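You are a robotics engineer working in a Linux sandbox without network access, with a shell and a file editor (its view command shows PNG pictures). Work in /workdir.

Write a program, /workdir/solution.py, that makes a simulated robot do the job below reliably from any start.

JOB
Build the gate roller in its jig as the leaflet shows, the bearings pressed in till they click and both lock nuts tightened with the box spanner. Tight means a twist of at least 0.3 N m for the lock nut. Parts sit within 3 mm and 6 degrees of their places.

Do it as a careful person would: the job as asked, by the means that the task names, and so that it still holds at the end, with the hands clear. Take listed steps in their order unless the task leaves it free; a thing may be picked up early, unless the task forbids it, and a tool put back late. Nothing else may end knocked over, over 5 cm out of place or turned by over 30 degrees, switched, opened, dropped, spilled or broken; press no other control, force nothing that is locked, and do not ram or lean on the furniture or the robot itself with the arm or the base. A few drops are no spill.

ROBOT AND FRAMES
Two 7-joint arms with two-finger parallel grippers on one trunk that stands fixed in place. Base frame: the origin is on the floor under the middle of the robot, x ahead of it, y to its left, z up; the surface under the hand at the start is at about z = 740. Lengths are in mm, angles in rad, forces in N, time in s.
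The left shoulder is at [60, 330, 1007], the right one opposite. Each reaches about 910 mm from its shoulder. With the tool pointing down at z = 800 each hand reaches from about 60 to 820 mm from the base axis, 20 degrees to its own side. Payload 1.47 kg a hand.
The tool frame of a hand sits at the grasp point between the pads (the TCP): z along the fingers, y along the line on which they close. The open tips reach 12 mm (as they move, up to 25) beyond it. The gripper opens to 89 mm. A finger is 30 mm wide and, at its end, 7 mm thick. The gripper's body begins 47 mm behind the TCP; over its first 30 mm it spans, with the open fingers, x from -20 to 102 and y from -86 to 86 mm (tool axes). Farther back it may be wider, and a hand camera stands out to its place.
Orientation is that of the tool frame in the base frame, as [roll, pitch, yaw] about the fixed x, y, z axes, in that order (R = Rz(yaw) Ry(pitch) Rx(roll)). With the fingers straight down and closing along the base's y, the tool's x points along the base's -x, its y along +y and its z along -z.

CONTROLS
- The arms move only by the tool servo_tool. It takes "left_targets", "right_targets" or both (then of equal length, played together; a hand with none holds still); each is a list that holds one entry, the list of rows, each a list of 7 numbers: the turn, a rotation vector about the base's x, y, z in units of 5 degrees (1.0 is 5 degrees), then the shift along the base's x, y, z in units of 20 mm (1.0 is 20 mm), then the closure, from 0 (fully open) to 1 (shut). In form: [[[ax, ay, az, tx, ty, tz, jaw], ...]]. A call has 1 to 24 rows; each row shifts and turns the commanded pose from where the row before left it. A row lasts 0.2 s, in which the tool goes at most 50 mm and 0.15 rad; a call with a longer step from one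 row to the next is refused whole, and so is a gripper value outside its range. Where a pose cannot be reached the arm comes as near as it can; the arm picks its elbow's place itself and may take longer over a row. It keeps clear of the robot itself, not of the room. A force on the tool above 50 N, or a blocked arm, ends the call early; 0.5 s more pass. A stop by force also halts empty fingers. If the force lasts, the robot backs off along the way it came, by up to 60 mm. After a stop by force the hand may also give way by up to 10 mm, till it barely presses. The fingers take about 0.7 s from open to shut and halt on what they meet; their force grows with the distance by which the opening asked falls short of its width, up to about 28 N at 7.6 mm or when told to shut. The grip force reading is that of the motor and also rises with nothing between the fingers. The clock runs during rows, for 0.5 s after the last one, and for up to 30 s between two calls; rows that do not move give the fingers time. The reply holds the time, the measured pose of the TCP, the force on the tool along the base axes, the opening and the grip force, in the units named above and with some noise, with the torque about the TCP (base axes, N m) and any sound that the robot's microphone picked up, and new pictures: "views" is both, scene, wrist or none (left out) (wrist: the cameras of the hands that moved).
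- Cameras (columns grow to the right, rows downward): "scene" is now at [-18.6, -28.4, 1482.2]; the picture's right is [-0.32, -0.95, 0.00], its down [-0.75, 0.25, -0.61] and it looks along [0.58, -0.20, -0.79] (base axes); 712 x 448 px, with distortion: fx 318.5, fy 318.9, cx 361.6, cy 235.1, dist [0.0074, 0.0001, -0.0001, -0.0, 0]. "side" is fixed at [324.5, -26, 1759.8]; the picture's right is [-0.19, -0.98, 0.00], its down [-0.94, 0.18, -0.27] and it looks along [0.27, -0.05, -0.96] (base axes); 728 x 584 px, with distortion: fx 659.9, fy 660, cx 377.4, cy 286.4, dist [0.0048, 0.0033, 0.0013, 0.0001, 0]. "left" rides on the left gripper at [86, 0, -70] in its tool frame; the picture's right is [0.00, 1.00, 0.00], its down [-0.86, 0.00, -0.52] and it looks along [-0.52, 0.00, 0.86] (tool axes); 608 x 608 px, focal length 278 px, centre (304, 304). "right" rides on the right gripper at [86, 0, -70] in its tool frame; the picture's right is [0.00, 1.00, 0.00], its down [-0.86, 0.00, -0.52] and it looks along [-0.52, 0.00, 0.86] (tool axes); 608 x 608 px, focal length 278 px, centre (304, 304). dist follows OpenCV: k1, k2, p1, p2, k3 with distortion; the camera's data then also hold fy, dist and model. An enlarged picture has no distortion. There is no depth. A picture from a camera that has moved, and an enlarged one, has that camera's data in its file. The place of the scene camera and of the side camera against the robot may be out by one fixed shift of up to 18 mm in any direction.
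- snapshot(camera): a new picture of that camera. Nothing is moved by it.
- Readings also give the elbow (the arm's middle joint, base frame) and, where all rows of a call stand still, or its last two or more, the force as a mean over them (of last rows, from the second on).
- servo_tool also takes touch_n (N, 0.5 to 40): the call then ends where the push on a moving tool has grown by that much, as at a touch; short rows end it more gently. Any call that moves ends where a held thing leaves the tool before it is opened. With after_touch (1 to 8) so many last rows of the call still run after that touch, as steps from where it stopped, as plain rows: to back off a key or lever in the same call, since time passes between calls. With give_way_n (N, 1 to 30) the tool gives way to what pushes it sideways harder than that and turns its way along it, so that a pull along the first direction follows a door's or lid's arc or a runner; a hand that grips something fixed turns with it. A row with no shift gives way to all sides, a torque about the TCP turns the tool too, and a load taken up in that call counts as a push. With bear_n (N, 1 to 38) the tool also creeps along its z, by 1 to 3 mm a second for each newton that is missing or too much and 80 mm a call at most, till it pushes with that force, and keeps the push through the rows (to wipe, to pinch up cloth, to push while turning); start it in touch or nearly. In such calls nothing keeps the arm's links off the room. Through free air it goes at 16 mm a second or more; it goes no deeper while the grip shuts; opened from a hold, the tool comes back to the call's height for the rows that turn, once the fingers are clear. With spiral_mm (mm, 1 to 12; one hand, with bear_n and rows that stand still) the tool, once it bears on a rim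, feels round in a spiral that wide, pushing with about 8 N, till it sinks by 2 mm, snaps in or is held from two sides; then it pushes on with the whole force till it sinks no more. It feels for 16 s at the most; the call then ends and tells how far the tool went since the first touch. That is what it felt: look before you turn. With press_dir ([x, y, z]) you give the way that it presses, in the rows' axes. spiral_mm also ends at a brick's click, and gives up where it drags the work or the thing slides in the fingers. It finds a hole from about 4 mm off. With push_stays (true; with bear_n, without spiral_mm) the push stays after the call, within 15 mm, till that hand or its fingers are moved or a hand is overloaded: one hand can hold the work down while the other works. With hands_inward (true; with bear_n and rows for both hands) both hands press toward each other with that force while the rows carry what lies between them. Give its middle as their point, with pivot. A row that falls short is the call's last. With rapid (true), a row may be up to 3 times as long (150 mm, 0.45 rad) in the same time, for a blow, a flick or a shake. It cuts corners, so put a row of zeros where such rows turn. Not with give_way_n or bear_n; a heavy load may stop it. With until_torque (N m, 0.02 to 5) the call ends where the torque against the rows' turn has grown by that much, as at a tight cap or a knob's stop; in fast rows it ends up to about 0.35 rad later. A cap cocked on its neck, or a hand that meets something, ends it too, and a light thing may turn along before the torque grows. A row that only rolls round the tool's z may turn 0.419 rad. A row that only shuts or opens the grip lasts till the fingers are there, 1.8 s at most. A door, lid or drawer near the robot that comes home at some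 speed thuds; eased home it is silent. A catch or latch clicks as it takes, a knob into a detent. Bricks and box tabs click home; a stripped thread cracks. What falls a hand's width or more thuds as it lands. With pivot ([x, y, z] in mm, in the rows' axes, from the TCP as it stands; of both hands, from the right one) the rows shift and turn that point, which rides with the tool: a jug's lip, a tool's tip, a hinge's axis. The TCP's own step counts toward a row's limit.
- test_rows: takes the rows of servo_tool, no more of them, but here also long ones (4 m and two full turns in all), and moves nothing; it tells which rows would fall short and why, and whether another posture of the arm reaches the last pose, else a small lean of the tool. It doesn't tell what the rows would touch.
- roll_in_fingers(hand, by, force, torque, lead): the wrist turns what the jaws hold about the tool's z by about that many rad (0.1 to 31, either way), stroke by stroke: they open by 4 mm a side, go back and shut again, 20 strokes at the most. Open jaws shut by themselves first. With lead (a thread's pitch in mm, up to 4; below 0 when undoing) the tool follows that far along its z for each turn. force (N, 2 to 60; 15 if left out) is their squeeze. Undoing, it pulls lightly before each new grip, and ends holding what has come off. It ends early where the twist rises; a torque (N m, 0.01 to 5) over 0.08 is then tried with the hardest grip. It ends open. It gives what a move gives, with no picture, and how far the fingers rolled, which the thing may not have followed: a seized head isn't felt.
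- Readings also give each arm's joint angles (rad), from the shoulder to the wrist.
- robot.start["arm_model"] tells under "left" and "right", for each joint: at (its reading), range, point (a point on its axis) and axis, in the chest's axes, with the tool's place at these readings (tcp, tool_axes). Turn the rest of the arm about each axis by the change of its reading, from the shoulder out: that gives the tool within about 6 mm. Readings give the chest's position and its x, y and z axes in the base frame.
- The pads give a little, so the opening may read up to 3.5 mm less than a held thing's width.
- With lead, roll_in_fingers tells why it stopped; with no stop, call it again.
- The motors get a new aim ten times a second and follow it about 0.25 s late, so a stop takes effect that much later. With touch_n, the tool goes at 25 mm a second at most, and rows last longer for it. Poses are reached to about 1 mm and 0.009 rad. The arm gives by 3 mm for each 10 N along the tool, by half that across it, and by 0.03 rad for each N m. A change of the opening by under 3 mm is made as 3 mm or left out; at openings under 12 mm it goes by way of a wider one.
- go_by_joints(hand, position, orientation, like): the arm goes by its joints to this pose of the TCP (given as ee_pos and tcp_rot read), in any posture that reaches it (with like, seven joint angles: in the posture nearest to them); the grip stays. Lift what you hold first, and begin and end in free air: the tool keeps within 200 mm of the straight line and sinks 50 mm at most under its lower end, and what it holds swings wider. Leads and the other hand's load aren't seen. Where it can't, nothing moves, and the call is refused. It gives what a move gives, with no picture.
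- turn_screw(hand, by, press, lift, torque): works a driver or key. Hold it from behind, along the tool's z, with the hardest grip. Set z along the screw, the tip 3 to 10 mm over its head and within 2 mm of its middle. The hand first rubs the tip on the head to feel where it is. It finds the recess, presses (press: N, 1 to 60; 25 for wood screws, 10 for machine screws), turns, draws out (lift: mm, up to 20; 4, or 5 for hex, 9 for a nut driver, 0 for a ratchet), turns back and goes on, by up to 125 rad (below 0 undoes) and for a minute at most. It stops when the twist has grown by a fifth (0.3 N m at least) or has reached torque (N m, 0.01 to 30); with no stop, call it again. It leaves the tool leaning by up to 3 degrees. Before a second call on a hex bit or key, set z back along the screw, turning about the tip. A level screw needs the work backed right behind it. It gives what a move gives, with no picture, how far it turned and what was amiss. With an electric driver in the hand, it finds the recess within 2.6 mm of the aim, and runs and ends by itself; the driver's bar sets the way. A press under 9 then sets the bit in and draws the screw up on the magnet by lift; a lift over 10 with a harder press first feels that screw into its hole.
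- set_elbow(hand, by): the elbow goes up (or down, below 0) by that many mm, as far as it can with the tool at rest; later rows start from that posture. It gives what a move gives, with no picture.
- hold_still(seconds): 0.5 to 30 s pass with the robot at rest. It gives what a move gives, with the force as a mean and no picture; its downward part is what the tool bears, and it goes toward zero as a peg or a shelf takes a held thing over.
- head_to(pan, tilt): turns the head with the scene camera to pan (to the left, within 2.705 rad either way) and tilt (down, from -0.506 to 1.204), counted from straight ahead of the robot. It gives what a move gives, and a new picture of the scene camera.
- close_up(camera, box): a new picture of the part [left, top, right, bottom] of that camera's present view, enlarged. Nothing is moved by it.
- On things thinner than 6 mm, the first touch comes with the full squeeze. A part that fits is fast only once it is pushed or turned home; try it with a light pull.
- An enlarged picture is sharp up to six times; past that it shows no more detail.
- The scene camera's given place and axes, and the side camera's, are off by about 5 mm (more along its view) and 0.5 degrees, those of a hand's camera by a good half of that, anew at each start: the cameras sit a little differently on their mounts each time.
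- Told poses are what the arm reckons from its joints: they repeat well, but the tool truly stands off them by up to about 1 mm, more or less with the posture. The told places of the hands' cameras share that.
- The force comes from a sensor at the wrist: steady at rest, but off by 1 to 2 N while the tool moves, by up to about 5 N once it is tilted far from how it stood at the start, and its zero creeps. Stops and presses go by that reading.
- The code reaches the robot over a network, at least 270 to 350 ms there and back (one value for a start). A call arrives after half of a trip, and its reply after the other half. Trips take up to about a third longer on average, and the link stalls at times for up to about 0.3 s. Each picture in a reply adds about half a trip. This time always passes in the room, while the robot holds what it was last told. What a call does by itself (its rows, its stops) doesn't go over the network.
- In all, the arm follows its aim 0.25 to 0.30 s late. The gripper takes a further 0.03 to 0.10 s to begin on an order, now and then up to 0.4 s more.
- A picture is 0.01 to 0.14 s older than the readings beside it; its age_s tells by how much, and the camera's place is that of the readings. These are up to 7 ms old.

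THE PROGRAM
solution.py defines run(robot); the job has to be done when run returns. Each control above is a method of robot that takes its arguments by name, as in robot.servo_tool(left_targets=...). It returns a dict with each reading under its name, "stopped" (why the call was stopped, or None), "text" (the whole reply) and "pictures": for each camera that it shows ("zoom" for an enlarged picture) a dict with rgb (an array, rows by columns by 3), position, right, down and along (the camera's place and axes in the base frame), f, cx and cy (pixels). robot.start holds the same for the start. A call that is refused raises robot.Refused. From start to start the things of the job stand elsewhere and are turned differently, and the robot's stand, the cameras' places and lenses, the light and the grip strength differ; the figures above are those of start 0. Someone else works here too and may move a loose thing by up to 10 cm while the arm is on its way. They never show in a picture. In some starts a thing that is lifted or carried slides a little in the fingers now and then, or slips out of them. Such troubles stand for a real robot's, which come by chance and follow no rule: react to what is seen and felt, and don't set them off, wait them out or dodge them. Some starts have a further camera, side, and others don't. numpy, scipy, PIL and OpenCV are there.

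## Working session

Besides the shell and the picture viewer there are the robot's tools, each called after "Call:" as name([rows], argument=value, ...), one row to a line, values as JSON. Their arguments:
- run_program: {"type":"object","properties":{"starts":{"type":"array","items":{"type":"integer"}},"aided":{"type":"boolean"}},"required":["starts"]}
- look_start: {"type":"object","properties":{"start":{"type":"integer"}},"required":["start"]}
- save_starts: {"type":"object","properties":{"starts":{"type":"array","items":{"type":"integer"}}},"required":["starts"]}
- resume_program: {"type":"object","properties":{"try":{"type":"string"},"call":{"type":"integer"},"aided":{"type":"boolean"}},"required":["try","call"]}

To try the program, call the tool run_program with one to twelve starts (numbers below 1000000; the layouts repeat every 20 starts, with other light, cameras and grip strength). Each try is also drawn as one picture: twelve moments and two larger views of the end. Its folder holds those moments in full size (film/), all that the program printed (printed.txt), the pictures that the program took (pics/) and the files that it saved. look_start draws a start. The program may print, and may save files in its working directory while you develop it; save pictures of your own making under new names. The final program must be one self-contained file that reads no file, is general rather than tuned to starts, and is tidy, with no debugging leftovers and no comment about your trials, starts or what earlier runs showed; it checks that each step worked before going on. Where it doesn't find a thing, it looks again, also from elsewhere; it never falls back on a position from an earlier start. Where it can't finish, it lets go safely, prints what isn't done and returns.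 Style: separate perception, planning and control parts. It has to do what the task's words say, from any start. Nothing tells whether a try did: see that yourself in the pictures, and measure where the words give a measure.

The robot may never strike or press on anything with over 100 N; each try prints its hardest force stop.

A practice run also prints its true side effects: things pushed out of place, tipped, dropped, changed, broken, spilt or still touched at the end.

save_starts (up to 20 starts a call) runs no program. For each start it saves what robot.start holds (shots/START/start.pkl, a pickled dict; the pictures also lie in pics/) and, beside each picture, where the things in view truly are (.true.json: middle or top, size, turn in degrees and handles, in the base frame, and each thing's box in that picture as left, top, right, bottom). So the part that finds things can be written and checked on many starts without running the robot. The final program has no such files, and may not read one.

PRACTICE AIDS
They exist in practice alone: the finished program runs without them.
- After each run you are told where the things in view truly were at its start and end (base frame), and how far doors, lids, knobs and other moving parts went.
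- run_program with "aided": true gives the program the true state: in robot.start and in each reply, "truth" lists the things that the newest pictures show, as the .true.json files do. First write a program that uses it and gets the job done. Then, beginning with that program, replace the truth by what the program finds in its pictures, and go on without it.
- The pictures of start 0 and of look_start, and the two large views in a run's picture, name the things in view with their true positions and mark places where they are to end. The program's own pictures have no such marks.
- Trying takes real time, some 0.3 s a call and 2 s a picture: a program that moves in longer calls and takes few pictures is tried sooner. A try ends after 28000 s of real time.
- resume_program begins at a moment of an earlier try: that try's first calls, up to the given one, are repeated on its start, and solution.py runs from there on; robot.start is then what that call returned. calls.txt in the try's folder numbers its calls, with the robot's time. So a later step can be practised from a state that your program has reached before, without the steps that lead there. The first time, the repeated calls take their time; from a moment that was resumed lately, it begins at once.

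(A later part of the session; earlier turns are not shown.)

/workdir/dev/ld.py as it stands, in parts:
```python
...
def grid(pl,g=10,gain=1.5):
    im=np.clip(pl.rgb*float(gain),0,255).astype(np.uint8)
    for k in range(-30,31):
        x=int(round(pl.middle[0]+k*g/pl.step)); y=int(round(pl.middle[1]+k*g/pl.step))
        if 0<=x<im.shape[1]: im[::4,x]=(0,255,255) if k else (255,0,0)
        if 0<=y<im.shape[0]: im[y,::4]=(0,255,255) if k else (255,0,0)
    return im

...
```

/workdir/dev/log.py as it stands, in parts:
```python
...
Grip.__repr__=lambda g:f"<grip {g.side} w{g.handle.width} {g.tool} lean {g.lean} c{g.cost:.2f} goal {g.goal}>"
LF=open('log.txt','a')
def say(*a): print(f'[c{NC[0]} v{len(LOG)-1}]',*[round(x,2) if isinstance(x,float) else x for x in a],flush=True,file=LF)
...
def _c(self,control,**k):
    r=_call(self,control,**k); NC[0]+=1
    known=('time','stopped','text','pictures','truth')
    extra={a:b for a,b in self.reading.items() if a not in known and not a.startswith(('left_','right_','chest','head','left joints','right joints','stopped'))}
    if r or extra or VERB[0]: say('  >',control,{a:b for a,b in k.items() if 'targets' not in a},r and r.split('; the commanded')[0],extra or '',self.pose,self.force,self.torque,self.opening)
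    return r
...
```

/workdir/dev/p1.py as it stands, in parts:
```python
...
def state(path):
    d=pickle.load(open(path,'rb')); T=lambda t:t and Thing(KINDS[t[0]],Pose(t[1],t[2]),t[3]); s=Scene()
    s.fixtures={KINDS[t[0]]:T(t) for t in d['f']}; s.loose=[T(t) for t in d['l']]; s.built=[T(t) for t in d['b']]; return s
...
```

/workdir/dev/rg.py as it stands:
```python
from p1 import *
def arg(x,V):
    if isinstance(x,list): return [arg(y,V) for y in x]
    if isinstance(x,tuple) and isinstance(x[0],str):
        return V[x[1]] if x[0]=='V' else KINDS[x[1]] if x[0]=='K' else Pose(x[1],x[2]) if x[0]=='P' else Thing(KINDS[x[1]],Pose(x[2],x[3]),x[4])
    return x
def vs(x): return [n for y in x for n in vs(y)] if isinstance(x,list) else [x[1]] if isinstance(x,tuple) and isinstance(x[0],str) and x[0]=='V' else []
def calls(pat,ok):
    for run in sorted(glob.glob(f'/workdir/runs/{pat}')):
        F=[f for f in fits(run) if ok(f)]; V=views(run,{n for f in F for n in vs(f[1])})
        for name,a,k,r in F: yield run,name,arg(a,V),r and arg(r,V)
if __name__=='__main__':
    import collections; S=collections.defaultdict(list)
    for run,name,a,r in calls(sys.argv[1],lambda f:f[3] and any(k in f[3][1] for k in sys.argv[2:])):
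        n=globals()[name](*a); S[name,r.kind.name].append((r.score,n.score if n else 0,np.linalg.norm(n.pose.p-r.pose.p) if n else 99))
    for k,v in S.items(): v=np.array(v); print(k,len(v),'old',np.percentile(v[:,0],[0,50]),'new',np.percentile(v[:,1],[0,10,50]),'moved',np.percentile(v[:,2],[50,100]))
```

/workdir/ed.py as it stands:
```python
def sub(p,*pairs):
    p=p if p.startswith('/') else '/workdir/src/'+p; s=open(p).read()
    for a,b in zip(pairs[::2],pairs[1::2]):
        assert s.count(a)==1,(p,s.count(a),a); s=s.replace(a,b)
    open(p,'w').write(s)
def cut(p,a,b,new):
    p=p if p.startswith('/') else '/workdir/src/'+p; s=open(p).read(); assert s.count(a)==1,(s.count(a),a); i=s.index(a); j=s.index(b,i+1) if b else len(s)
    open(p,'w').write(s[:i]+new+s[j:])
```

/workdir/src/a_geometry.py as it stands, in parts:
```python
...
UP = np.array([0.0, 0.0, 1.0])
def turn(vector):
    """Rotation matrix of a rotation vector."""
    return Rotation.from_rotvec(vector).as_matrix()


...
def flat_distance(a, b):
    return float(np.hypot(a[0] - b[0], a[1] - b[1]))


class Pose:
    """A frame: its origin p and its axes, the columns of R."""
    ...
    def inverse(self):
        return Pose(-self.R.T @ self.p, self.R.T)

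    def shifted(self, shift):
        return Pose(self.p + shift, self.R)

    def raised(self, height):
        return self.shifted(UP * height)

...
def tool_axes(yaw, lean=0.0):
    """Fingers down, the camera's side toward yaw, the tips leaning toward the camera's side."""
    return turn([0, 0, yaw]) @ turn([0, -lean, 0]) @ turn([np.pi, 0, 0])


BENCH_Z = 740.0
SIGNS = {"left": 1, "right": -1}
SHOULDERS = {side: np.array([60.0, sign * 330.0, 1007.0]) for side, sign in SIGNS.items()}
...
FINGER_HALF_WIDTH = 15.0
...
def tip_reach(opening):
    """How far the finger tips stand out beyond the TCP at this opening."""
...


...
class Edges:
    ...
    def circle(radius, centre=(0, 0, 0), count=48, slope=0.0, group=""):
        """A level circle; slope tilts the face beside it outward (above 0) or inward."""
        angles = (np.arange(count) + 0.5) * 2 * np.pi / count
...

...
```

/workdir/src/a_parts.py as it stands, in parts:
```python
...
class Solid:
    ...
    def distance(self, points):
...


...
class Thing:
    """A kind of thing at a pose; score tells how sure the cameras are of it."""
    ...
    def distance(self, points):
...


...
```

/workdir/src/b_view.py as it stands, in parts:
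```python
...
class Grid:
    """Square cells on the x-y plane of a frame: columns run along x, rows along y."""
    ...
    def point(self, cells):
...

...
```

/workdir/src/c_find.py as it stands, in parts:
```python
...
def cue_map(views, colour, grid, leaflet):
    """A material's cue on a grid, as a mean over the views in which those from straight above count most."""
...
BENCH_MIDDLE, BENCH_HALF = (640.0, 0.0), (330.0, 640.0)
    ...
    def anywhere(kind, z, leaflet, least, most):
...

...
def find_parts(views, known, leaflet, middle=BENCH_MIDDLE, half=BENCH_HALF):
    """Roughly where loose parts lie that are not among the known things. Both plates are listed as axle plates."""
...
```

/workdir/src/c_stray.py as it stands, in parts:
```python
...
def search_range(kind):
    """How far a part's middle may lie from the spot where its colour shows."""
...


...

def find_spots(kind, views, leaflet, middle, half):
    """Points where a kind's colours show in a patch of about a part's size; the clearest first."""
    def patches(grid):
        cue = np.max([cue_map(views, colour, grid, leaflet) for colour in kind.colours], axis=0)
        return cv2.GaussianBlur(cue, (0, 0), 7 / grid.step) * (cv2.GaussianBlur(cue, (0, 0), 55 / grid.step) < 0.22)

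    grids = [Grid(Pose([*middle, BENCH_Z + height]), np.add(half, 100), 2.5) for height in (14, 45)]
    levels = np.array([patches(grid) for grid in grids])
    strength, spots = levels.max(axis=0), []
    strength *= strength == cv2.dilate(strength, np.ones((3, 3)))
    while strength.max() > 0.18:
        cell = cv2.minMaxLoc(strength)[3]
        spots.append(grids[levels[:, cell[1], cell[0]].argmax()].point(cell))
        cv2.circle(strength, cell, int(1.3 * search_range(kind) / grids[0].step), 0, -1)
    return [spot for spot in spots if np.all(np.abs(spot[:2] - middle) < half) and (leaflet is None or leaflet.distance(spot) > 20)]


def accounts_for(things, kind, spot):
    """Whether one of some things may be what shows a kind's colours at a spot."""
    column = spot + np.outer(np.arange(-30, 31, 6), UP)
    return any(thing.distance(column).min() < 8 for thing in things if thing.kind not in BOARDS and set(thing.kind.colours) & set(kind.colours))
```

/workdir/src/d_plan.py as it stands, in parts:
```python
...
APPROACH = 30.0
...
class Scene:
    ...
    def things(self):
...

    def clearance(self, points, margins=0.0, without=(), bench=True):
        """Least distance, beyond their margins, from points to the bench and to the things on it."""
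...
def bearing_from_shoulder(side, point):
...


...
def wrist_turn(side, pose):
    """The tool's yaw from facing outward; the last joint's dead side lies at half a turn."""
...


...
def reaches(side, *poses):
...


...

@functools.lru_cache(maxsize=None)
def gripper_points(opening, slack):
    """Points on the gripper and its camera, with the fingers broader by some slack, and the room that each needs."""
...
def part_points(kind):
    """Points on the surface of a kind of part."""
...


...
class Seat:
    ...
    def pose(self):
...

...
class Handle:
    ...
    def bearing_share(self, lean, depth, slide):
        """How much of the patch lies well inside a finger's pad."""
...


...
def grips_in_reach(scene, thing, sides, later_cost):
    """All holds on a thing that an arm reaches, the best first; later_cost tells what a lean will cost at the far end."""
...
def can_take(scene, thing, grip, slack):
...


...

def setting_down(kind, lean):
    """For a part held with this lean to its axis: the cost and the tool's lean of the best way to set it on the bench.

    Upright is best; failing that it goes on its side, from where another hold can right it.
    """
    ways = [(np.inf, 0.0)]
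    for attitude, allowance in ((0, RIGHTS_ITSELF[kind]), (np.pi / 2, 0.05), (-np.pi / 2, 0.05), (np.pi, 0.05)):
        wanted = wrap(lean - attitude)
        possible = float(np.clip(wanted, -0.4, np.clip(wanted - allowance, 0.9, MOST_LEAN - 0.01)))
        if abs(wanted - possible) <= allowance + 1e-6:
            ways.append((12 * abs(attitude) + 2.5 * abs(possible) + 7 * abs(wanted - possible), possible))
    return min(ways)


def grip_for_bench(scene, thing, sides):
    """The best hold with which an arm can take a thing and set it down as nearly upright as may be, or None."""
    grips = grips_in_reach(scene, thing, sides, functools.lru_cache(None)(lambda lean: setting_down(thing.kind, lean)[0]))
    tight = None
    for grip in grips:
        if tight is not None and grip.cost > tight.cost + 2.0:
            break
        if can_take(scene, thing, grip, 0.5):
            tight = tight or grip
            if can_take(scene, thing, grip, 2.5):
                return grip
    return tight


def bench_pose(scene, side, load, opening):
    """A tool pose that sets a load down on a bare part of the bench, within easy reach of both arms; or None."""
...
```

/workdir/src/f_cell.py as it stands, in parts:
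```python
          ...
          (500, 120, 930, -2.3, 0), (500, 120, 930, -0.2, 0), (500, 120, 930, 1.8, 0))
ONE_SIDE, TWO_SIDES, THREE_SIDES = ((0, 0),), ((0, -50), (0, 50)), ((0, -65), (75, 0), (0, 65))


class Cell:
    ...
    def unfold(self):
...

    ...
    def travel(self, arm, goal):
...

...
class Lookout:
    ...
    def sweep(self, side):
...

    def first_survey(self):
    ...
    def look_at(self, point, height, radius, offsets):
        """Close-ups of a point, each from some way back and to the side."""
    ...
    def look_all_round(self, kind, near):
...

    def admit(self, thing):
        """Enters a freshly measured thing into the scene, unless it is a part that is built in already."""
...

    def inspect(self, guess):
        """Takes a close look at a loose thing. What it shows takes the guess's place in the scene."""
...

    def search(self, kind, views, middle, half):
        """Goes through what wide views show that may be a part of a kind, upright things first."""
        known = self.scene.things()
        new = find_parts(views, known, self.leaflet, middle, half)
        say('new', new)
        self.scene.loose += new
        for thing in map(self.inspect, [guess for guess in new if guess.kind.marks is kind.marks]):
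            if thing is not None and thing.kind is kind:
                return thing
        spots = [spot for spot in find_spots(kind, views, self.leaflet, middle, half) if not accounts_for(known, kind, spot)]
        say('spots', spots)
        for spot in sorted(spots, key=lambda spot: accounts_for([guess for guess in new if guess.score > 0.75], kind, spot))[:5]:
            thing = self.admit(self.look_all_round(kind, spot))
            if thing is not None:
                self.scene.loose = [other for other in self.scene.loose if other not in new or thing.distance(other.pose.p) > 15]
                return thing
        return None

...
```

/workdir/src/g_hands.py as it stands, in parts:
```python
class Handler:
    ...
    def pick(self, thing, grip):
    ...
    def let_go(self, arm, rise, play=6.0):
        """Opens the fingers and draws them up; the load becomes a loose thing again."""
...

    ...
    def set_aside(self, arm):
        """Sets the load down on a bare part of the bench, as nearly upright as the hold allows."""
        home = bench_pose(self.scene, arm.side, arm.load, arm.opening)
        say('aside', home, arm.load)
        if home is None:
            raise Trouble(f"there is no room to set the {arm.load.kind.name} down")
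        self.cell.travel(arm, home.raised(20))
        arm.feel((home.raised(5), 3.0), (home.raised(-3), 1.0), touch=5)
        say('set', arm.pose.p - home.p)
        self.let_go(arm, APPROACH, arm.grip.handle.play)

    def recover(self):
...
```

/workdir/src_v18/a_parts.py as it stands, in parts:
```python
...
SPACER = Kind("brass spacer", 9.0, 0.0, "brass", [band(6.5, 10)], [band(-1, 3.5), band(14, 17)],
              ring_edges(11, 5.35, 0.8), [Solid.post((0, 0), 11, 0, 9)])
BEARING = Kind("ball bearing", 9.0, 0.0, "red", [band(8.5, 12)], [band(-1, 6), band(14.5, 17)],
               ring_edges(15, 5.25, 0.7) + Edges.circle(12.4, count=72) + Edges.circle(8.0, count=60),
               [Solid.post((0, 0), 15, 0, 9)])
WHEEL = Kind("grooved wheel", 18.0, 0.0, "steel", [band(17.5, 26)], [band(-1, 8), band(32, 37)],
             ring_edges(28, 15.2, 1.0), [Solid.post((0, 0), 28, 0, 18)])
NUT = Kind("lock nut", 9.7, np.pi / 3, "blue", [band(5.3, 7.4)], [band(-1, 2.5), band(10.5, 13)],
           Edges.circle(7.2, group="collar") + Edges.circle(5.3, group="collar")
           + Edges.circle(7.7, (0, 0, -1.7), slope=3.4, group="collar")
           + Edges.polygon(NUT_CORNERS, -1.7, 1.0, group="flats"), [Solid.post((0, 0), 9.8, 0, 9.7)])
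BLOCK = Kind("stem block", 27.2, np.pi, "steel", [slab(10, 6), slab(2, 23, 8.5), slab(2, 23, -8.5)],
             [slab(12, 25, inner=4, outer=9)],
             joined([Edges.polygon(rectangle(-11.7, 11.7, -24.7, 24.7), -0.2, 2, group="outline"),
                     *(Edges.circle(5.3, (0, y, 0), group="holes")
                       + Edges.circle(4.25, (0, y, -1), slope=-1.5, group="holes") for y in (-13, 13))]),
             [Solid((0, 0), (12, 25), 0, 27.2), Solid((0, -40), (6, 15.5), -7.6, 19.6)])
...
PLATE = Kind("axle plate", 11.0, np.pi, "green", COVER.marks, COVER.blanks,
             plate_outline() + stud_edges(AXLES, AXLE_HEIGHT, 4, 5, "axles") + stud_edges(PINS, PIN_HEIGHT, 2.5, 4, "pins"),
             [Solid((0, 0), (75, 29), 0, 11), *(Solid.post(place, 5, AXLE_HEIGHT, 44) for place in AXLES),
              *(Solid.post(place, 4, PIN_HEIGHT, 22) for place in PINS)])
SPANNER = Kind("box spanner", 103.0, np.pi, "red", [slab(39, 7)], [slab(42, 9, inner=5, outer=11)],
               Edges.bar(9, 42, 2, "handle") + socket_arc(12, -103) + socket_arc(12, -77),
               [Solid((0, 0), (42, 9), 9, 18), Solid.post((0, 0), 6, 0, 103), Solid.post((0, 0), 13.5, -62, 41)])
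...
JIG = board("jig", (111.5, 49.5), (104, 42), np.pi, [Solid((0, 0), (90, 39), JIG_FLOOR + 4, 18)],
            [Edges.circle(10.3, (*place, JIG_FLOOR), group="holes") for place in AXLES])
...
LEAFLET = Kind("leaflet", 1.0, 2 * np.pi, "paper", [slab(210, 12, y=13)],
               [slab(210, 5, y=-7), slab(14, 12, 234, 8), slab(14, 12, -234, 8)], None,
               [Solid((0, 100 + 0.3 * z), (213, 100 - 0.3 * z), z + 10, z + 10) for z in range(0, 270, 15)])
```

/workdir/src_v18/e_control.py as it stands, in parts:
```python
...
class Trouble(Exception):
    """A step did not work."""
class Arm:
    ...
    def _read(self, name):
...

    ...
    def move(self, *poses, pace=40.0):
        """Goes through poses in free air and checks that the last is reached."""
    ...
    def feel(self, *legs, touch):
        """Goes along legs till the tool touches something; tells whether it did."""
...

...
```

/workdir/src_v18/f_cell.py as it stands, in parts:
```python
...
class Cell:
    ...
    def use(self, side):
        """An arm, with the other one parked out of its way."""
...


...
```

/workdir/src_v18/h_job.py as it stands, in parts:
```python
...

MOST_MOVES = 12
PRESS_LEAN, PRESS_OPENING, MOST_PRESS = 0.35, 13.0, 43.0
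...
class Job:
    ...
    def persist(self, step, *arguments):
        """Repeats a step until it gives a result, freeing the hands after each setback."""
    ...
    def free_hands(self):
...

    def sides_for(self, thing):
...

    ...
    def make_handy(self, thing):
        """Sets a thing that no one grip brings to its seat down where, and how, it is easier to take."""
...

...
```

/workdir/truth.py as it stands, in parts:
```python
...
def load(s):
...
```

```bash
cd /workdir && cat > /tmp/e.py <<'EOF'
import sys; sys.path.insert(0,'/workdir')
from ed import *
cut('c_stray.py','def find_spots(','def accounts_for','''def find_spots(kind, views, fixtures, middle, half):
    """Points on the bench, or higher up over the jig, where a kind's colours show in a patch of about a part's size."""
    def patches(grid):
        cue = np.max([cue_map(views, colour, grid, fixtures.get(LEAFLET)) for colour in kind.colours], axis=0)
        return cv2.GaussianBlur(cue, (0, 0), 7 / grid.step) * (cv2.GaussianBlur(cue, (0, 0), 55 / grid.step) < 0.25)

    grids = [Grid(Pose([*middle, BENCH_Z + height]), np.add(half, 100), 2.5) for height in (min(kind.extent, 25), 40, 66)]
    levels = np.array([patches(grid) for grid in grids])
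    levels[1:] *= fixtures[JIG].distance(grids[0].point(np.dstack(np.meshgrid(*map(np.arange, grids[0].size))))) < 5
    strength, spots = levels.max(axis=0), []
    strength *= strength == cv2.dilate(strength, np.ones((3, 3)))
    while strength.max() > 0.18:
        cell = cv2.minMaxLoc(strength)[3]
        spots.append(grids[levels[:, cell[1], cell[0]].argmax()].point(cell))
        cv2.circle(strength, cell, int(1.3 * search_range(kind) / grids[0].step), 0, -1)
    return [spot for spot in spots if np.all(np.abs(spot[:2] - middle) < half)]


''')
cut('f_cell.py','    def search(self',None,'''    def search(self, kind, views, middle, half, last_seen):
        """Goes through what wide views show that may be a part of a kind: upright things, then spots of its colours."""
        known = self.scene.things()
        new = find_parts(views, known, self.leaflet, middle, half)
        say('new', new)
        self.scene.loose += new
        for thing in map(self.inspect, [guess for guess in new if guess.kind.marks is kind.marks]):
            if thing is not None and thing.kind is kind:
                return thing
        likely = [guess for guess in new if guess.score > 0.75 and guess in self.scene.loose]
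        spots = [spot for spot in find_spots(kind, views, self.scene.fixtures, middle, half) if not accounts_for(known, kind, spot)]
        spots.sort(key=lambda spot: (accounts_for(likely, kind, spot), flat_distance(spot, last_seen)))
        say('spots', spots)
        for spot in spots[:len(views)]:
            thing = self.admit(self.look_all_round(kind, spot))
            if thing is not None:
                self.scene.loose = [other for other in self.scene.loose if other not in new or thing.distance(other.pose.p) > 15]
                return thing
        return None

    def search_round(self, kind, last_seen):
        views = self.look_at(np.array([*last_seen[:2], BENCH_Z]), 260, 200, FOUR_SIDES)
        return self.search(kind, views, last_seen[:2], (190, 190), last_seen)

    def search_everywhere(self, kind, last_seen):
        views = [view for side in SIGNS for view in self.sweep(side)]
        self.scene.loose = []
        return self.search(kind, views, BENCH_MIDDLE, BENCH_HALF, last_seen)

    def locate(self, kind):
        """A loose part of a kind, freshly measured: where it was, else round about there, else anywhere."""
        last_seen = self.scene.fixtures[JIG].pose.p
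        for guess in sorted((thing for thing in self.scene.loose if thing.kind.marks is kind.marks), key=lambda t: t.kind is not kind):
            last_seen = guess.pose.p
            thing = self.inspect(guess) or self.search_round(kind, last_seen)
            if thing is None:
                break
            if thing.kind is kind:
                return thing
        thing = self.search_everywhere(kind, last_seen)
        if thing is None:
            raise Trouble(f"no {kind.name} is to be found")
        return thing
''')
sub('f_cell.py','''ONE_SIDE, TWO_SIDES, THREE_SIDES = ((0, 0),), ((0, -50), (0, 50)), ((0, -65), (75, 0), (0, 65))
''','''# Where the camera stands for a closer look: how far back toward the shoulder, and how far to the side.
ONE_SIDE, TWO_SIDES = ((0, 0),), ((0, -50), (0, 50))
THREE_SIDES, FOUR_SIDES = ((0, -65), (75, 0), (0, 65)), ((0, -90), (90, 0), (0, 90), (-80, 0))
''')
sub('/workdir/dev/log.py','''    known=('time',''','''    print(NC[0],self.side[0],control[:5],self._read('joint angles'),self.pose,self._read('elbow'),file=JF,flush=True)
    known=('time',''',"LF=open('log.txt','a')","LF=open('log.txt','a'); JF=open('joints.txt','a')")
EOF
python3 /tmp/e.py; cat > dev/p2.py <<'EOF'
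# offline: how the planner rights parts from their resting attitudes
from p1 import *
from scipy.spatial import ConvexHull
def rest(k,R,xy):
    p=Pose(R=R); return Thing(k,p.shifted([*xy,740-p(part_points(k))[:,2].min()]))
X,Y=lambda a:turn([np.radians(a),0,0]),lambda a:turn([0,np.radians(a),0])
CASES={'sp rim':(SPACER,X(90)),'be rim':(BEARING,X(90)),'wh rim':(WHEEL,X(90)),'wh down':(WHEEL,X(180)),'nut side':(NUT,X(90)),'nut down':(NUT,X(180)),
 'blk side':(BLOCK,Y(90)),'blk end':(BLOCK,X(-90)),'span flat':(SPANNER,X(92)),'span prop':(SPANNER,Y(73)),'span down':(SPANNER,X(180)),'plate side':(PLATE,X(-105))}
rng=np.random.default_rng(1)
for name,(k,R) in CASES.items():
  if not sys.argv[1:] or any(a in name for a in sys.argv[1:]):
    for yaw in (0,1.6,3.1):
        s=state('/workdir/runs/017_start203/state_11.pkl'); s.loose=[]; t=rest(k,turn(UP*yaw)@R,(500,200)); s.loose.append(t)
        t0=time.time(); g=grip_for_bench(s,t,['left','right']); t1=time.time()
        if g is None: print(name,yaw,None,round(t1-t0,1)); continue
        s.loose.remove(t); h=bench_pose(s,g.side,Thing(k,g.tool.inverse()),g.handle.width); e=h and h*g.tool.inverse(); tk=t.pose*g.tool
        m=(Pose(g.handle.middle,g.tool.R).inverse()*g.tool).p+UP*tip_reach(g.handle.width)
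        print(name,yaw,g.side[0],f"w{g.handle.width} lean {g.lean} slide {m[0]:.0f} depth {m[2]:.1f} share {g.handle.bearing_share(g.lean,m[2],m[0]):.2f} c{g.cost:.1f} take t{np.degrees(tk.tilt):.0f} w{wrist_turn(g.side,tk):.1f} put",h,h and f"-> {np.degrees(np.arccos(e.R[2,2].clip(-1,1))):.0f} drop {e(part_points(k))[:,2].min()-740:.1f}",round(t1-t0,1))
EOF
cd dev; python3 p2.py
```

```text
sp rim 0 l w22 lean 1.2 slide 0 depth 3.2 share 0.99 c6.3 take t21 w-1.3 put <[388.67 -37.33 767.23] y-48.2 t51.6> -> 17 drop 6.2 0.3
sp rim 1.6 l w22 lean 1.2 slide 0 depth 3.2 share 0.99 c6.1 take t21 w0.3 put <[388.67 -37.33 767.23] y-48.2 t51.6> -> 17 drop 6.2 0.3
sp rim 3.1 l w22 lean 1.2 slide 0 depth 3.2 share 0.99 c6.5 take t21 w1.8 put <[388.67 -37.33 767.23] y-48.2 t51.6> -> 17 drop 6.2 0.2
be rim 0 l w30 lean 1.1 slide 0 depth 6.0 share 1.00 c6.2 take t27 w-1.3 put <[390.34 -39.2  766.98] y-48.2 t51.6> -> 11 drop 8.1 0.3
be rim 1.6 l w30 lean 1.1 slide 0 depth 6.0 share 1.00 c6.0 take t27 w0.3 put <[390.34 -39.2  766.98] y-48.2 t51.6> -> 11 drop 8.1 0.3
be rim 3.1 l w30 lean 1.1 slide 0 depth 6.0 share 1.00 c6.4 take t27 w1.8 put <[390.34 -39.2  766.98] y-48.2 t51.6> -> 11 drop 8.1 0.2
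wh rim 0 r w56 lean 0.9 slide -4 depth 7.7 share 1.00 c5.9 take t41 w-2.3 put <[391.03  39.97 765.24] y48.2 t51.6> -> 0 drop 10.7 0.3
wh rim 1.6 l w56 lean 1.1 slide 0 depth 7.7 share 1.00 c6.0 take t27 w0.3 put <[392.69 -41.83 765.24] y-48.2 t51.6> -> 11 drop 2.2 0.2
wh rim 3.1 l w56 lean 1.0 slide 0 depth 7.7 share 1.00 c6.2 take t36 w1.7 put <[392.69 -41.83 765.24] y-48.2 t51.6> -> 6 drop 4.8 0.2
wh down 0 l w56 lean 2.8 slide -8 depth 5.0 share 0.74 c25.3 take t20 w0.0 put <[387.67 -36.22 767.39] y-48.2 t67.6> -> 93 drop 0.0 0.8
wh down 1.6 l w56 lean 2.8 slide -8 depth 5.0 share 0.74 c25.3 take t20 w0.1 put <[387.67 -36.22 767.39] y-48.2 t67.6> -> 93 drop 0.0 0.8
wh down 3.1 l w56 lean 2.8 slide -8 depth 5.0 share 0.74 c25.3 take t20 w-0.0 put <[387.67 -36.22 767.39] y-48.2 t67.6> -> 93 drop 0.0 0.8
nut side 0 l w19.6 lean 1.5 slide 0 depth 4.5 share 1.00 c8.2 take t4 w-1.3 put <[387.39 -35.91 763.86] y-48.2 t65.9> -> 20 drop 8.6 0.3
nut side 1.6 l w19.6 lean 1.5 slide 0 depth 4.5 share 1.00 c8.0 take t4 w0.3 put <[387.39 -35.91 763.86] y-48.2 t65.9> -> 20 drop 8.6 0.3
nut side 3.1 l w19.6 lean 1.5 slide 0 depth 4.5 share 1.00 c8.5 take t4 w1.8 put <[387.39 -35.91 763.86] y-48.2 t65.9> -> 20 drop 8.6 0.2
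nut down 0 l w17 lean 2.8 slide -9 depth 2.0 share 0.58 c26.2 take t20 w0.3 put <[383.03 -31.03 763.37] y-48.2 t67.6> -> 93 drop 13.4 0.4
nut down 1.6 l w17 lean 2.8 slide -9 depth 2.0 share 0.58 c26.1 take t20 w-0.2 put <[383.03 -31.03 763.37] y-48.2 t67.6> -> 93 drop 13.1 0.5
nut down 3.1 l w17 lean 2.8 slide -9 depth 2.0 share 0.58 c26.1 take t20 w0.2 put <[383.03 -31.03 763.37] y-48.2 t67.6> -> 93 drop 13.4 0.4
blk side 0 l w80.5 lean 1.4 slide 0 depth 7.0 share 1.00 c8.9 take t10 w0.3 put <[390.57 -48.26 759.52] y-48.2 t68.8> -> 11 drop 0.9 0.2
blk side 1.6 l w80.5 lean 1.4 slide 0 depth 7.0 share 1.00 c9.5 take t10 w1.9 put <[390.57 -48.26 759.52] y-48.2 t68.8> -> 11 drop 0.9 0.1
blk side 3.1 l w80.5 lean -0.4 slide 9 depth 7.0 share 0.97 c9.0 take t67 w0.2 put <[412.01 -54.63 759.93] y-48.2 t22.9> -> 0 drop 2.3 0.1
blk end 0 l w24 lean 1.4 slide 0 depth 7.0 share 0.67 c6.8 take t10 w1.9 put <[394.02 -43.31 771.81] y-48.2 t68.8> -> 11 drop 0.0 0.1
blk end 1.6 l w24 lean -0.4 slide 0 depth 7.0 share 0.78 c5.3 take t67 w0.3 put <[400.33 -50.37 776.59] y-48.2 t22.9> -> 0 drop 0.0 0.1
blk end 3.1 l w24 lean 1.4 slide 0 depth 7.0 share 0.67 c6.5 take t10 w-1.3 put <[394.02 -43.31 771.81] y-48.2 t68.8> -> 11 drop 0.0 0.1
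span flat 0 l w12 lean 1.2 slide -5 depth 5.0 share 0.78 c8.3 take t23 w-1.4 put <[386.45 -34.86 803.53] y-48.2 t68.8> -> 0 drop 0.0 0.2
span flat 1.6 l w12 lean 1.2 slide -5 depth 5.0 share 0.78 c8.1 take t23 w0.3 put <[386.45 -34.86 803.53] y-48.2 t68.8> -> 0 drop 0.0 0.1
span flat 3.1 l w12 lean 1.2 slide -5 depth 5.0 share 0.78 c8.5 take t23 w1.9 put <[386.45 -34.86 803.53] y-48.2 t68.8> -> 0 drop 0.0 0.1
span prop 0 l w18 lean 1.2 slide -0 depth 17.0 share 1.00 c3.1 take t4 w0.3 put <[395.09 -44.51 845.86] y-48.2 t68.8> -> 0 drop 0.0 0.1
span prop 1.6 l w18 lean 1.2 slide -0 depth 17.0 share 1.00 c3.6 take t4 w1.9 put <[395.09 -44.51 845.86] y-48.2 t68.8> -> 0 drop 0.0 0.1
span prop 3.1 l w18 lean -0.4 slide 0 depth 17.0 share 1.00 c3.3 take t50 w0.2 put <[402.05 -52.29 850.28] y-48.2 t22.9> -> 0 drop 0.0 0.1
span down 0 None 7.4
span down 1.6 None 5.0
span down 3.1 None 7.5
plate side 0 None 1.3
plate side 1.6 l w8 lean -0.6 slide 0 depth -4.0 share 0.25 c9.1 take t71 w0.3 put <[409.53 -60.65 794.32] y-48.2 t22.9> -> 11 drop 0.0 0.1
plate side 3.1 r w8 lean -0.6 slide 0 depth -4.0 share 0.25 c11.4 take t71 w0.7 put <[409.53  60.65 794.32] y48.2 t22.9> -> 11 drop 0.0 0.7
```

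```bash
cd /workdir && cat > /tmp/e.py <<'EOF'
import sys; sys.path.insert(0,'/workdir')
from ed import *
sub('d_plan.py','''    grips = grips_in_reach(scene, thing, sides, functools.lru_cache(None)(lambda lean: setting_down(thing.kind, lean)[0]))
    tight = None
    for grip in grips:
''','''    grips = grips_in_reach(scene, thing, sides, lambda lean: setting_down(thing.kind, lean)[0])[:3000]
    for grip in grips:
        up = tool_axes(0, setting_down(thing.kind, grip.lean)[1])[2]
        finger_corner = up[2] * tip_reach(grip.handle.width) - abs(up[0]) * FINGER_HALF_WIDTH
        grip.cost += 0.3 * max(0.0, np.min(grip.tool.inverse()(part_points(thing.kind)) @ up) - finger_corner)
    tight = None
    for grip in sorted(grips, key=lambda grip: grip.cost):
''','as nearly upright as may be, or None.','gently and as nearly upright as may be, or None.',
'def setting_down(','@functools.lru_cache(maxsize=None)\ndef setting_down(')
sub('g_hands.py','''        self.let_go(arm, APPROACH, arm.grip.handle.play)
''','''        self.let_go(arm, 1.0, arm.grip.handle.play)
        arm.move(arm.pose * Pose(-UP * 45), pace=8.0)
''')
EOF
python3 /tmp/e.py; cat > dev/d2.py <<'EOF'

# trial: lay parts on their sides, then let the program right them
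def run(robot):
    global setting_down
    job=Job(robot); cell,scene,look,H=job.cell,job.scene,job.lookout,job.handler
    rng=np.random.default_rng(int(abs(robot.start['left_ee_pos'][0])*1000+robot.start['pictures']['scene']['f']*1000))
    cell.unfold(); look.first_survey()
    def tumble(t,target):
        gs=grips_in_reach(scene,t,job.sides_for(t),lambda l:0 if abs(l-target)<.02 else np.inf)
        if t.kind in (BLOCK,SPANNER) and rng.random()<.7: gs.sort(key=lambda g:g.handle.cost==0)
        g=next((g for g in gs if can_take(scene,t,g,1.0)),None)
        if g is None: return False
        arm=H.pick(t,g); part=arm.load.pose(part_points(t.kind)); hand=np.vstack([gripper_points(round(g.opening),0.0)[0],part])
        for _ in range(999):
            spot=np.array([rng.uniform(400,700),rng.uniform(-330,330),740.])
            pose=Pose(R=tool_axes(bearing_from_shoulder(arm.side,spot)+rng.uniform(-.5,.5),1.2)); pose=pose.shifted(spot-[*pose(part).mean(axis=0)[:2],pose(hand)[:,2].min()-2])
            if scene.clearance(pose(hand),bench=False)>20 and reaches(arm.side,pose,pose.raised(60)) and 600>flat_distance(spot,SHOULDERS[arm.side])>480: break
        cell.travel(arm,pose.raised(15)); arm.feel((pose,2.0),touch=5); H.let_go(arm,50,10); cell.use(None)
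        h=scene.loose[0]; h.pose=Pose([*h.pose(h.kind.middle)[:2]+rng.normal(0,15,2),740+h.kind.height]); return True
    def right(kind):
        t=look.locate(kind)
        if t.pose.R[2,2]>.98: return t
        job.make_handy(t)
    for kind in rng.permutation([SPANNER,NUT,NUT,SPACER,BEARING,WHEEL,BLOCK]):
        try:
            say('==== TRIAL',kind.name)
            t=look.locate(kind)
            if not tumble(t,-.4): job.make_handy(t); tumble(look.locate(kind),-.4)
            if kind in (NUT,WHEEL) and rng.random()<.5: tumble(look.locate(kind),-1.9)
            say('==== RIGHTING'); say('==== OK',job.persist(right,kind))
        except job.setbacks as e:
            say('==== FAILED',e); job.free_hands()
EOF
sed -i 's/^MOST_MOVES = 12/MOST_MOVES = 12/' src/h_job.py; echo "MOST_MOVES=6" >> dev/d2.py; ./build.sh dev/log.py dev/d2.py; cd dev; python3 p2.py nut 'sp rim' | grep ' 1.6 ' | cut -c1-170
```

```text
2109 solution.py
sp rim 1.6 l w22 lean 1.4 slide 5 depth 3.2 share 1.00 c6.8 take t10 w0.3 put <[390.74 -39.65 767.23] y-48.2 t51.6> -> 29 drop 0.6 0.4
nut side 1.6 l w19.6 lean 1.5 slide 9 depth 3.0 share 1.00 c8.8 take t4 w0.3 put <[388.93 -37.63 764.11] y-48.2 t65.9> -> 20 drop 0.0 0.4
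nut down 1.6 l w17 lean -2.0 slide 13 depth 1.0 share 0.28 c28.3 take t65 w-0.2 put <[414.76 -66.49 768.78] y-48.2 t22.9> -> 92 drop 2.1 0.7
```

Call:
run_program(starts=[107,9,206,205], aided=true)

```text
start 107: the program ran to its end; ended at 703 s after 336 calls; force stops 0; side effects: gr bearing0 is still touched; picture: runs/020_start107/film.png
truly, at the start (base frame, mm): axle plate middle [545.0, 248.0, 776.0], turned -19.0 degrees; stem block middle [466.0, 56.0, 754.0], turned 91.0 degrees; cover plate middle [700.0, 188.0, 766.0], turned -93.0 degrees; grooved wheel middle [397.0, -32.0, 749.0], turned -107.0 degrees; brass spacer middle [537.0, -206.0, 744.0], turned -156.0 degrees; brass spacer middle [741.0, -120.0, 744.0], turned 158.0 degrees; grooved wheel middle [686.0, -50.0, 749.0], turned -106.0 degrees; brass spacer middle [419.0, -352.0, 744.0], turned -103.0 degrees; brass spacer middle [471.0, -328.0, 744.0], turned -140.0 degrees; ball bearing middle [563.0, -479.0, 744.0], turned 88.0 degrees; lock nut middle [720.0, -250.0, 764.0], turned -90.0 degrees; ball bearing middle [775.0, -425.0, 744.0], turned -133.0 degrees; lock nut middle [720.0, -300.0, 764.0], turned -90.0 degrees; box spanner middle [550.0, 340.0, 808.0], turned 0.0 degrees
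truly, at the end (base frame, mm): 
Setback: the left arm does not reach [690. 110. 950.]
Setback: the left arm does not reach [690. 110. 950.]
Setback: the left arm does not reach [690. 110. 950.]
Setback: the left arm does not reach [690. 110. 950.]
Setback: the left arm does not reach [690. 110. 950.]
Setback: the left arm does not reach [690. 110. 950.]
Setback: the left arm does not reach [322.  16. 884.]
Setback: the left arm does not reach [411. 285. 805.]
Setback: the left arm does not reach [387. -71. 787.]
Setback: the left arm does not reach [387. -71. 787.]
Setback: the left arm does not reach [387. -71. 787.]
Setback: the left arm does not reach [387. -71. 787.]

start 9: the program ran to its end; ended at 1765 s after 780 calls; force stops 0; side effects: gr block is still touched; picture: runs/020_start9/film.png
truly, at the start (base frame, mm): axle plate middle [703.0, 27.0, 766.0], turned 109.0 degrees; stem block middle [438.0, 180.0, 754.0], turned 114.0 degrees; cover plate middle [685.0, 242.0, 766.0], turned -93.0 degrees; grooved wheel middle [749.0, 57.0, 749.0], turned 175.0 degrees; brass spacer middle [562.0, 140.0, 744.0], turned -171.0 degrees; brass spacer middle [741.0, -135.0, 744.0], turned -113.0 degrees; grooved wheel middle [598.0, -297.0, 749.0], turned -146.0 degrees; brass spacer middle [439.0, -13.0, 744.0], turned -170.0 degrees; brass spacer middle [466.0, 42.0, 744.0], turned 141.0 degrees; ball bearing middle [695.0, -325.0, 744.0], turned 162.0 degrees; lock nut middle [720.0, -200.0, 764.0], turned -90.0 degrees; ball bearing middle [401.0, -243.0, 744.0], turned -156.0 degrees; lock nut middle [720.0, -250.0, 764.0], turned -90.0 degrees; box spanner middle [550.0, 390.0, 808.0], turned 0.0 degrees
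truly, at the end (base frame, mm): axle plate middle [703.0, 27.0, 766.0], turned 109.0 degrees; stem block middle [376.0, 174.0, 833.0], turned 145.0 degrees; cover plate middle [685.0, 242.0, 766.0], turned -93.0 degrees; grooved wheel middle [749.0, 57.0, 749.0], turned 175.0 degrees; brass spacer middle [562.0, 140.0, 744.0], turned -171.0 degrees; brass spacer middle [741.0, -135.0, 744.0], turned -113.0 degrees; grooved wheel middle [648.0, -221.0, 749.0], turned -146.0 degrees; brass spacer middle [439.0, -13.0, 744.0], turned -170.0 degrees; brass spacer middle [466.0, 42.0, 744.0], turned 141.0 degrees; ball bearing middle [695.0, -325.0, 744.0], turned 162.0 degrees; lock nut middle [720.0, -200.0, 764.0], turned -90.0 degrees; ball bearing middle [401.0, -243.0, 744.0], turned -156.0 degrees; lock nut middle [416.0, 86.0, 744.0], turned 13.0 degrees; box spanner middle [329.0, -257.0, 751.0], turned 97.0 degrees
ck: the right arm does not reach [ 407. -135.  824.]
Setback: the right arm does not reach [ 407. -135.  824.]
Setback: the right arm does not reach [ 407. -135.  824.]
Setback: the right arm does not reach [ 407. -135.  824.]
Setback: the right arm does not reach [ 407. -135.  824.]
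Setback: the right arm does not reach [ 407. -135.  824.]
Setback: the right arm does not reach [ 407. -135.  824.]
Setback: the right arm does not reach [ 407. -135.  824.]
Setback: the left arm does not reach [ 412. -131.  781.]
Setback: the left arm does not reach [ 412. -131.  781.]
Setback: the left arm does not reach [ 412. -131.  781.]
Setback: the left arm does not reach [ 412. -131.  781.]
Setback: the right arm does not reach [ 120. -401.  898.]
Setback: the left arm does not reach [ 412. -131.  781.]
Setback: the left arm does not reach [ 412. -131.  781.]
Setback: the left arm does not reach [ 412. -131.  781.]
Setback: the left arm does not reach [690. 110. 950.]
Setback: the left arm does not reach [ 412. -131.  781.]
Setback: the left arm does not reach [ 412. -131.  781.]
Setback: the left arm does not reach [ 412. -131.  781.]
Setback: the left arm does not reach [690. 110. 950.]
Setback: the left arm does not reach [ 412. -131.  781.]
Setback: the left arm does not reach [ 412. -131.  781.]
Setback: the left arm does not reach [ 412. -131.  781.]
Setback: the left arm does not reach [690. 110. 950.]
Setback: the left arm does not reach [ 412. -131.  781.]
Setback: the left arm does not reach [ 412. -131.  781.]
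Setback: the left arm does not reach [ 412. -131.  781.]
Setback: the left arm does not reach [690. 110. 950.]
Setback: the left arm does not reach [ 412. -131.  781.]
Setback: the left arm does not reach [ 412. -131.  781.]
Setback: the left arm does not reach [ 412. -131.  781.]
Setback: the left arm does not reach [ 412. -131.  781.]
Setback: the left arm does not reach [ 412. -131.  781.]
Setback: the left arm does not reach [ 412. -131.  781.]
Setback: the left arm does not reach [ 412. -131.  781.]
Setback: the left arm does not reach [ 412. -131.  781.]
Setback: the left arm does not reach [ 412. -131.  781.]
Setback: the left arm does not reach [ 412. -131.  781.]
Setback: the left arm does not reach [ 412. -131.  781.]
Setback: the left arm does not reach [ 412. -131.  781.]
Setback: the left arm does not reach [ 412. -131.  781.]
Setback: the left arm does not reach [ 412. -131.  781.]
Setback: the left arm does not reach [ 412. -131.  781.]

start 206: the program ran to its end; ended at 390 s after 174 calls; force stops 0; side effects: none; picture: runs/020_start206/film.png
truly, at the start (base frame, mm): axle plate middle [476.0, 119.0, 768.0], turned -115.0 degrees; stem block middle [384.0, 286.0, 754.0], turned 140.0 degrees; cover plate middle [677.0, 341.0, 766.0], turned -85.0 degrees; grooved wheel middle [438.0, -36.0, 749.0], turned -33.0 degrees; brass spacer middle [600.0, -198.0, 744.0], turned -11.0 degrees; brass spacer middle [792.0, 115.0, 744.0], turned -106.0 degrees; grooved wheel middle [709.0, 100.0, 749.0], turned -14.0 degrees; brass spacer middle [610.0, -256.0, 744.0], turned -32.0 degrees; brass spacer middle [693.0, -278.0, 744.0], turned 15.0 degrees; ball bearing middle [797.0, 38.0, 744.0], turned 152.0 degrees; lock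 nut middle [720.0, -100.0, 764.0], turned -90.0 degrees; ball bearing middle [650.0, -54.0, 744.0], turned 120.0 degrees; lock nut middle [720.0, -150.0, 764.0], turned -90.0 degrees; box spanner middle [550.0, 490.0, 808.0], turned 0.0 degrees
truly, at the end (base frame, mm): axle plate middle [466.0, 127.0, 766.0], turned -107.0 degrees; stem block middle [468.0, 272.0, 754.0], turned -125.0 degrees; cover plate middle [677.0, 341.0, 766.0], turned -85.0 degrees; grooved wheel middle [438.0, -36.0, 749.0], turned -33.0 degrees; brass spacer middle [600.0, -198.0, 744.0], turned -11.0 degrees; brass spacer middle [792.0, 115.0, 744.0], turned -106.0 degrees; grooved wheel middle [709.0, 100.0, 749.0], turned -14.0 degrees; brass spacer middle [610.0, -256.0, 744.0], turned -32.0 degrees; brass spacer middle [693.0, -278.0, 744.0], turned 15.0 degrees; ball bearing middle [401.0, -149.0, 744.0], turned -39.0 degrees; lock nut middle [720.0, -100.0, 764.0], turned -90.0 degrees; ball bearing middle [650.0, -54.0, 744.0], turned 120.0 degrees; lock nut middle [548.0, -150.0, 744.0], turned 76.0 degrees; roller leaflet middle [934.0, 96.0, 873.0], turned -89.0 degrees
Setback: the left arm was stopped: stopped in row 12 (left hand): the held thing left the tool; the commanded pose is now the measured one

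start 205: the program ran to its end; ended at 307 s after 129 calls; force stops 0; side effects: none; picture: runs/020_start205/film.png
truly, at the start (base frame, mm): axle plate middle [697.0, 104.0, 775.0], turned 27.0 degrees; stem block middle [474.0, 272.0, 754.0], turned -59.0 degrees; cover plate middle [710.0, 338.0, 766.0], turned -90.0 degrees; grooved wheel middle [414.0, 52.0, 749.0], turned 142.0 degrees; brass spacer middle [491.0, -276.0, 744.0], turned 40.0 degrees; brass spacer middle [685.0, -5.0, 744.0], turned -105.0 degrees; grooved wheel middle [595.0, -235.0, 749.0], turned -50.0 degrees; brass spacer middle [636.0, -313.0, 744.0], turned 173.0 degrees; brass spacer middle [760.0, -24.0, 744.0], turned -135.0 degrees; ball bearing middle [839.0, -224.0, 744.0], turned 39.0 degrees; lock nut middle [720.0, -100.0, 764.0], turned -90.0 degrees; ball bearing middle [586.0, -68.0, 744.0], turned -120.0 degrees; lock nut middle [707.0, -134.0, 756.0], turned -88.0 degrees
truly, at the end (base frame, mm):
```

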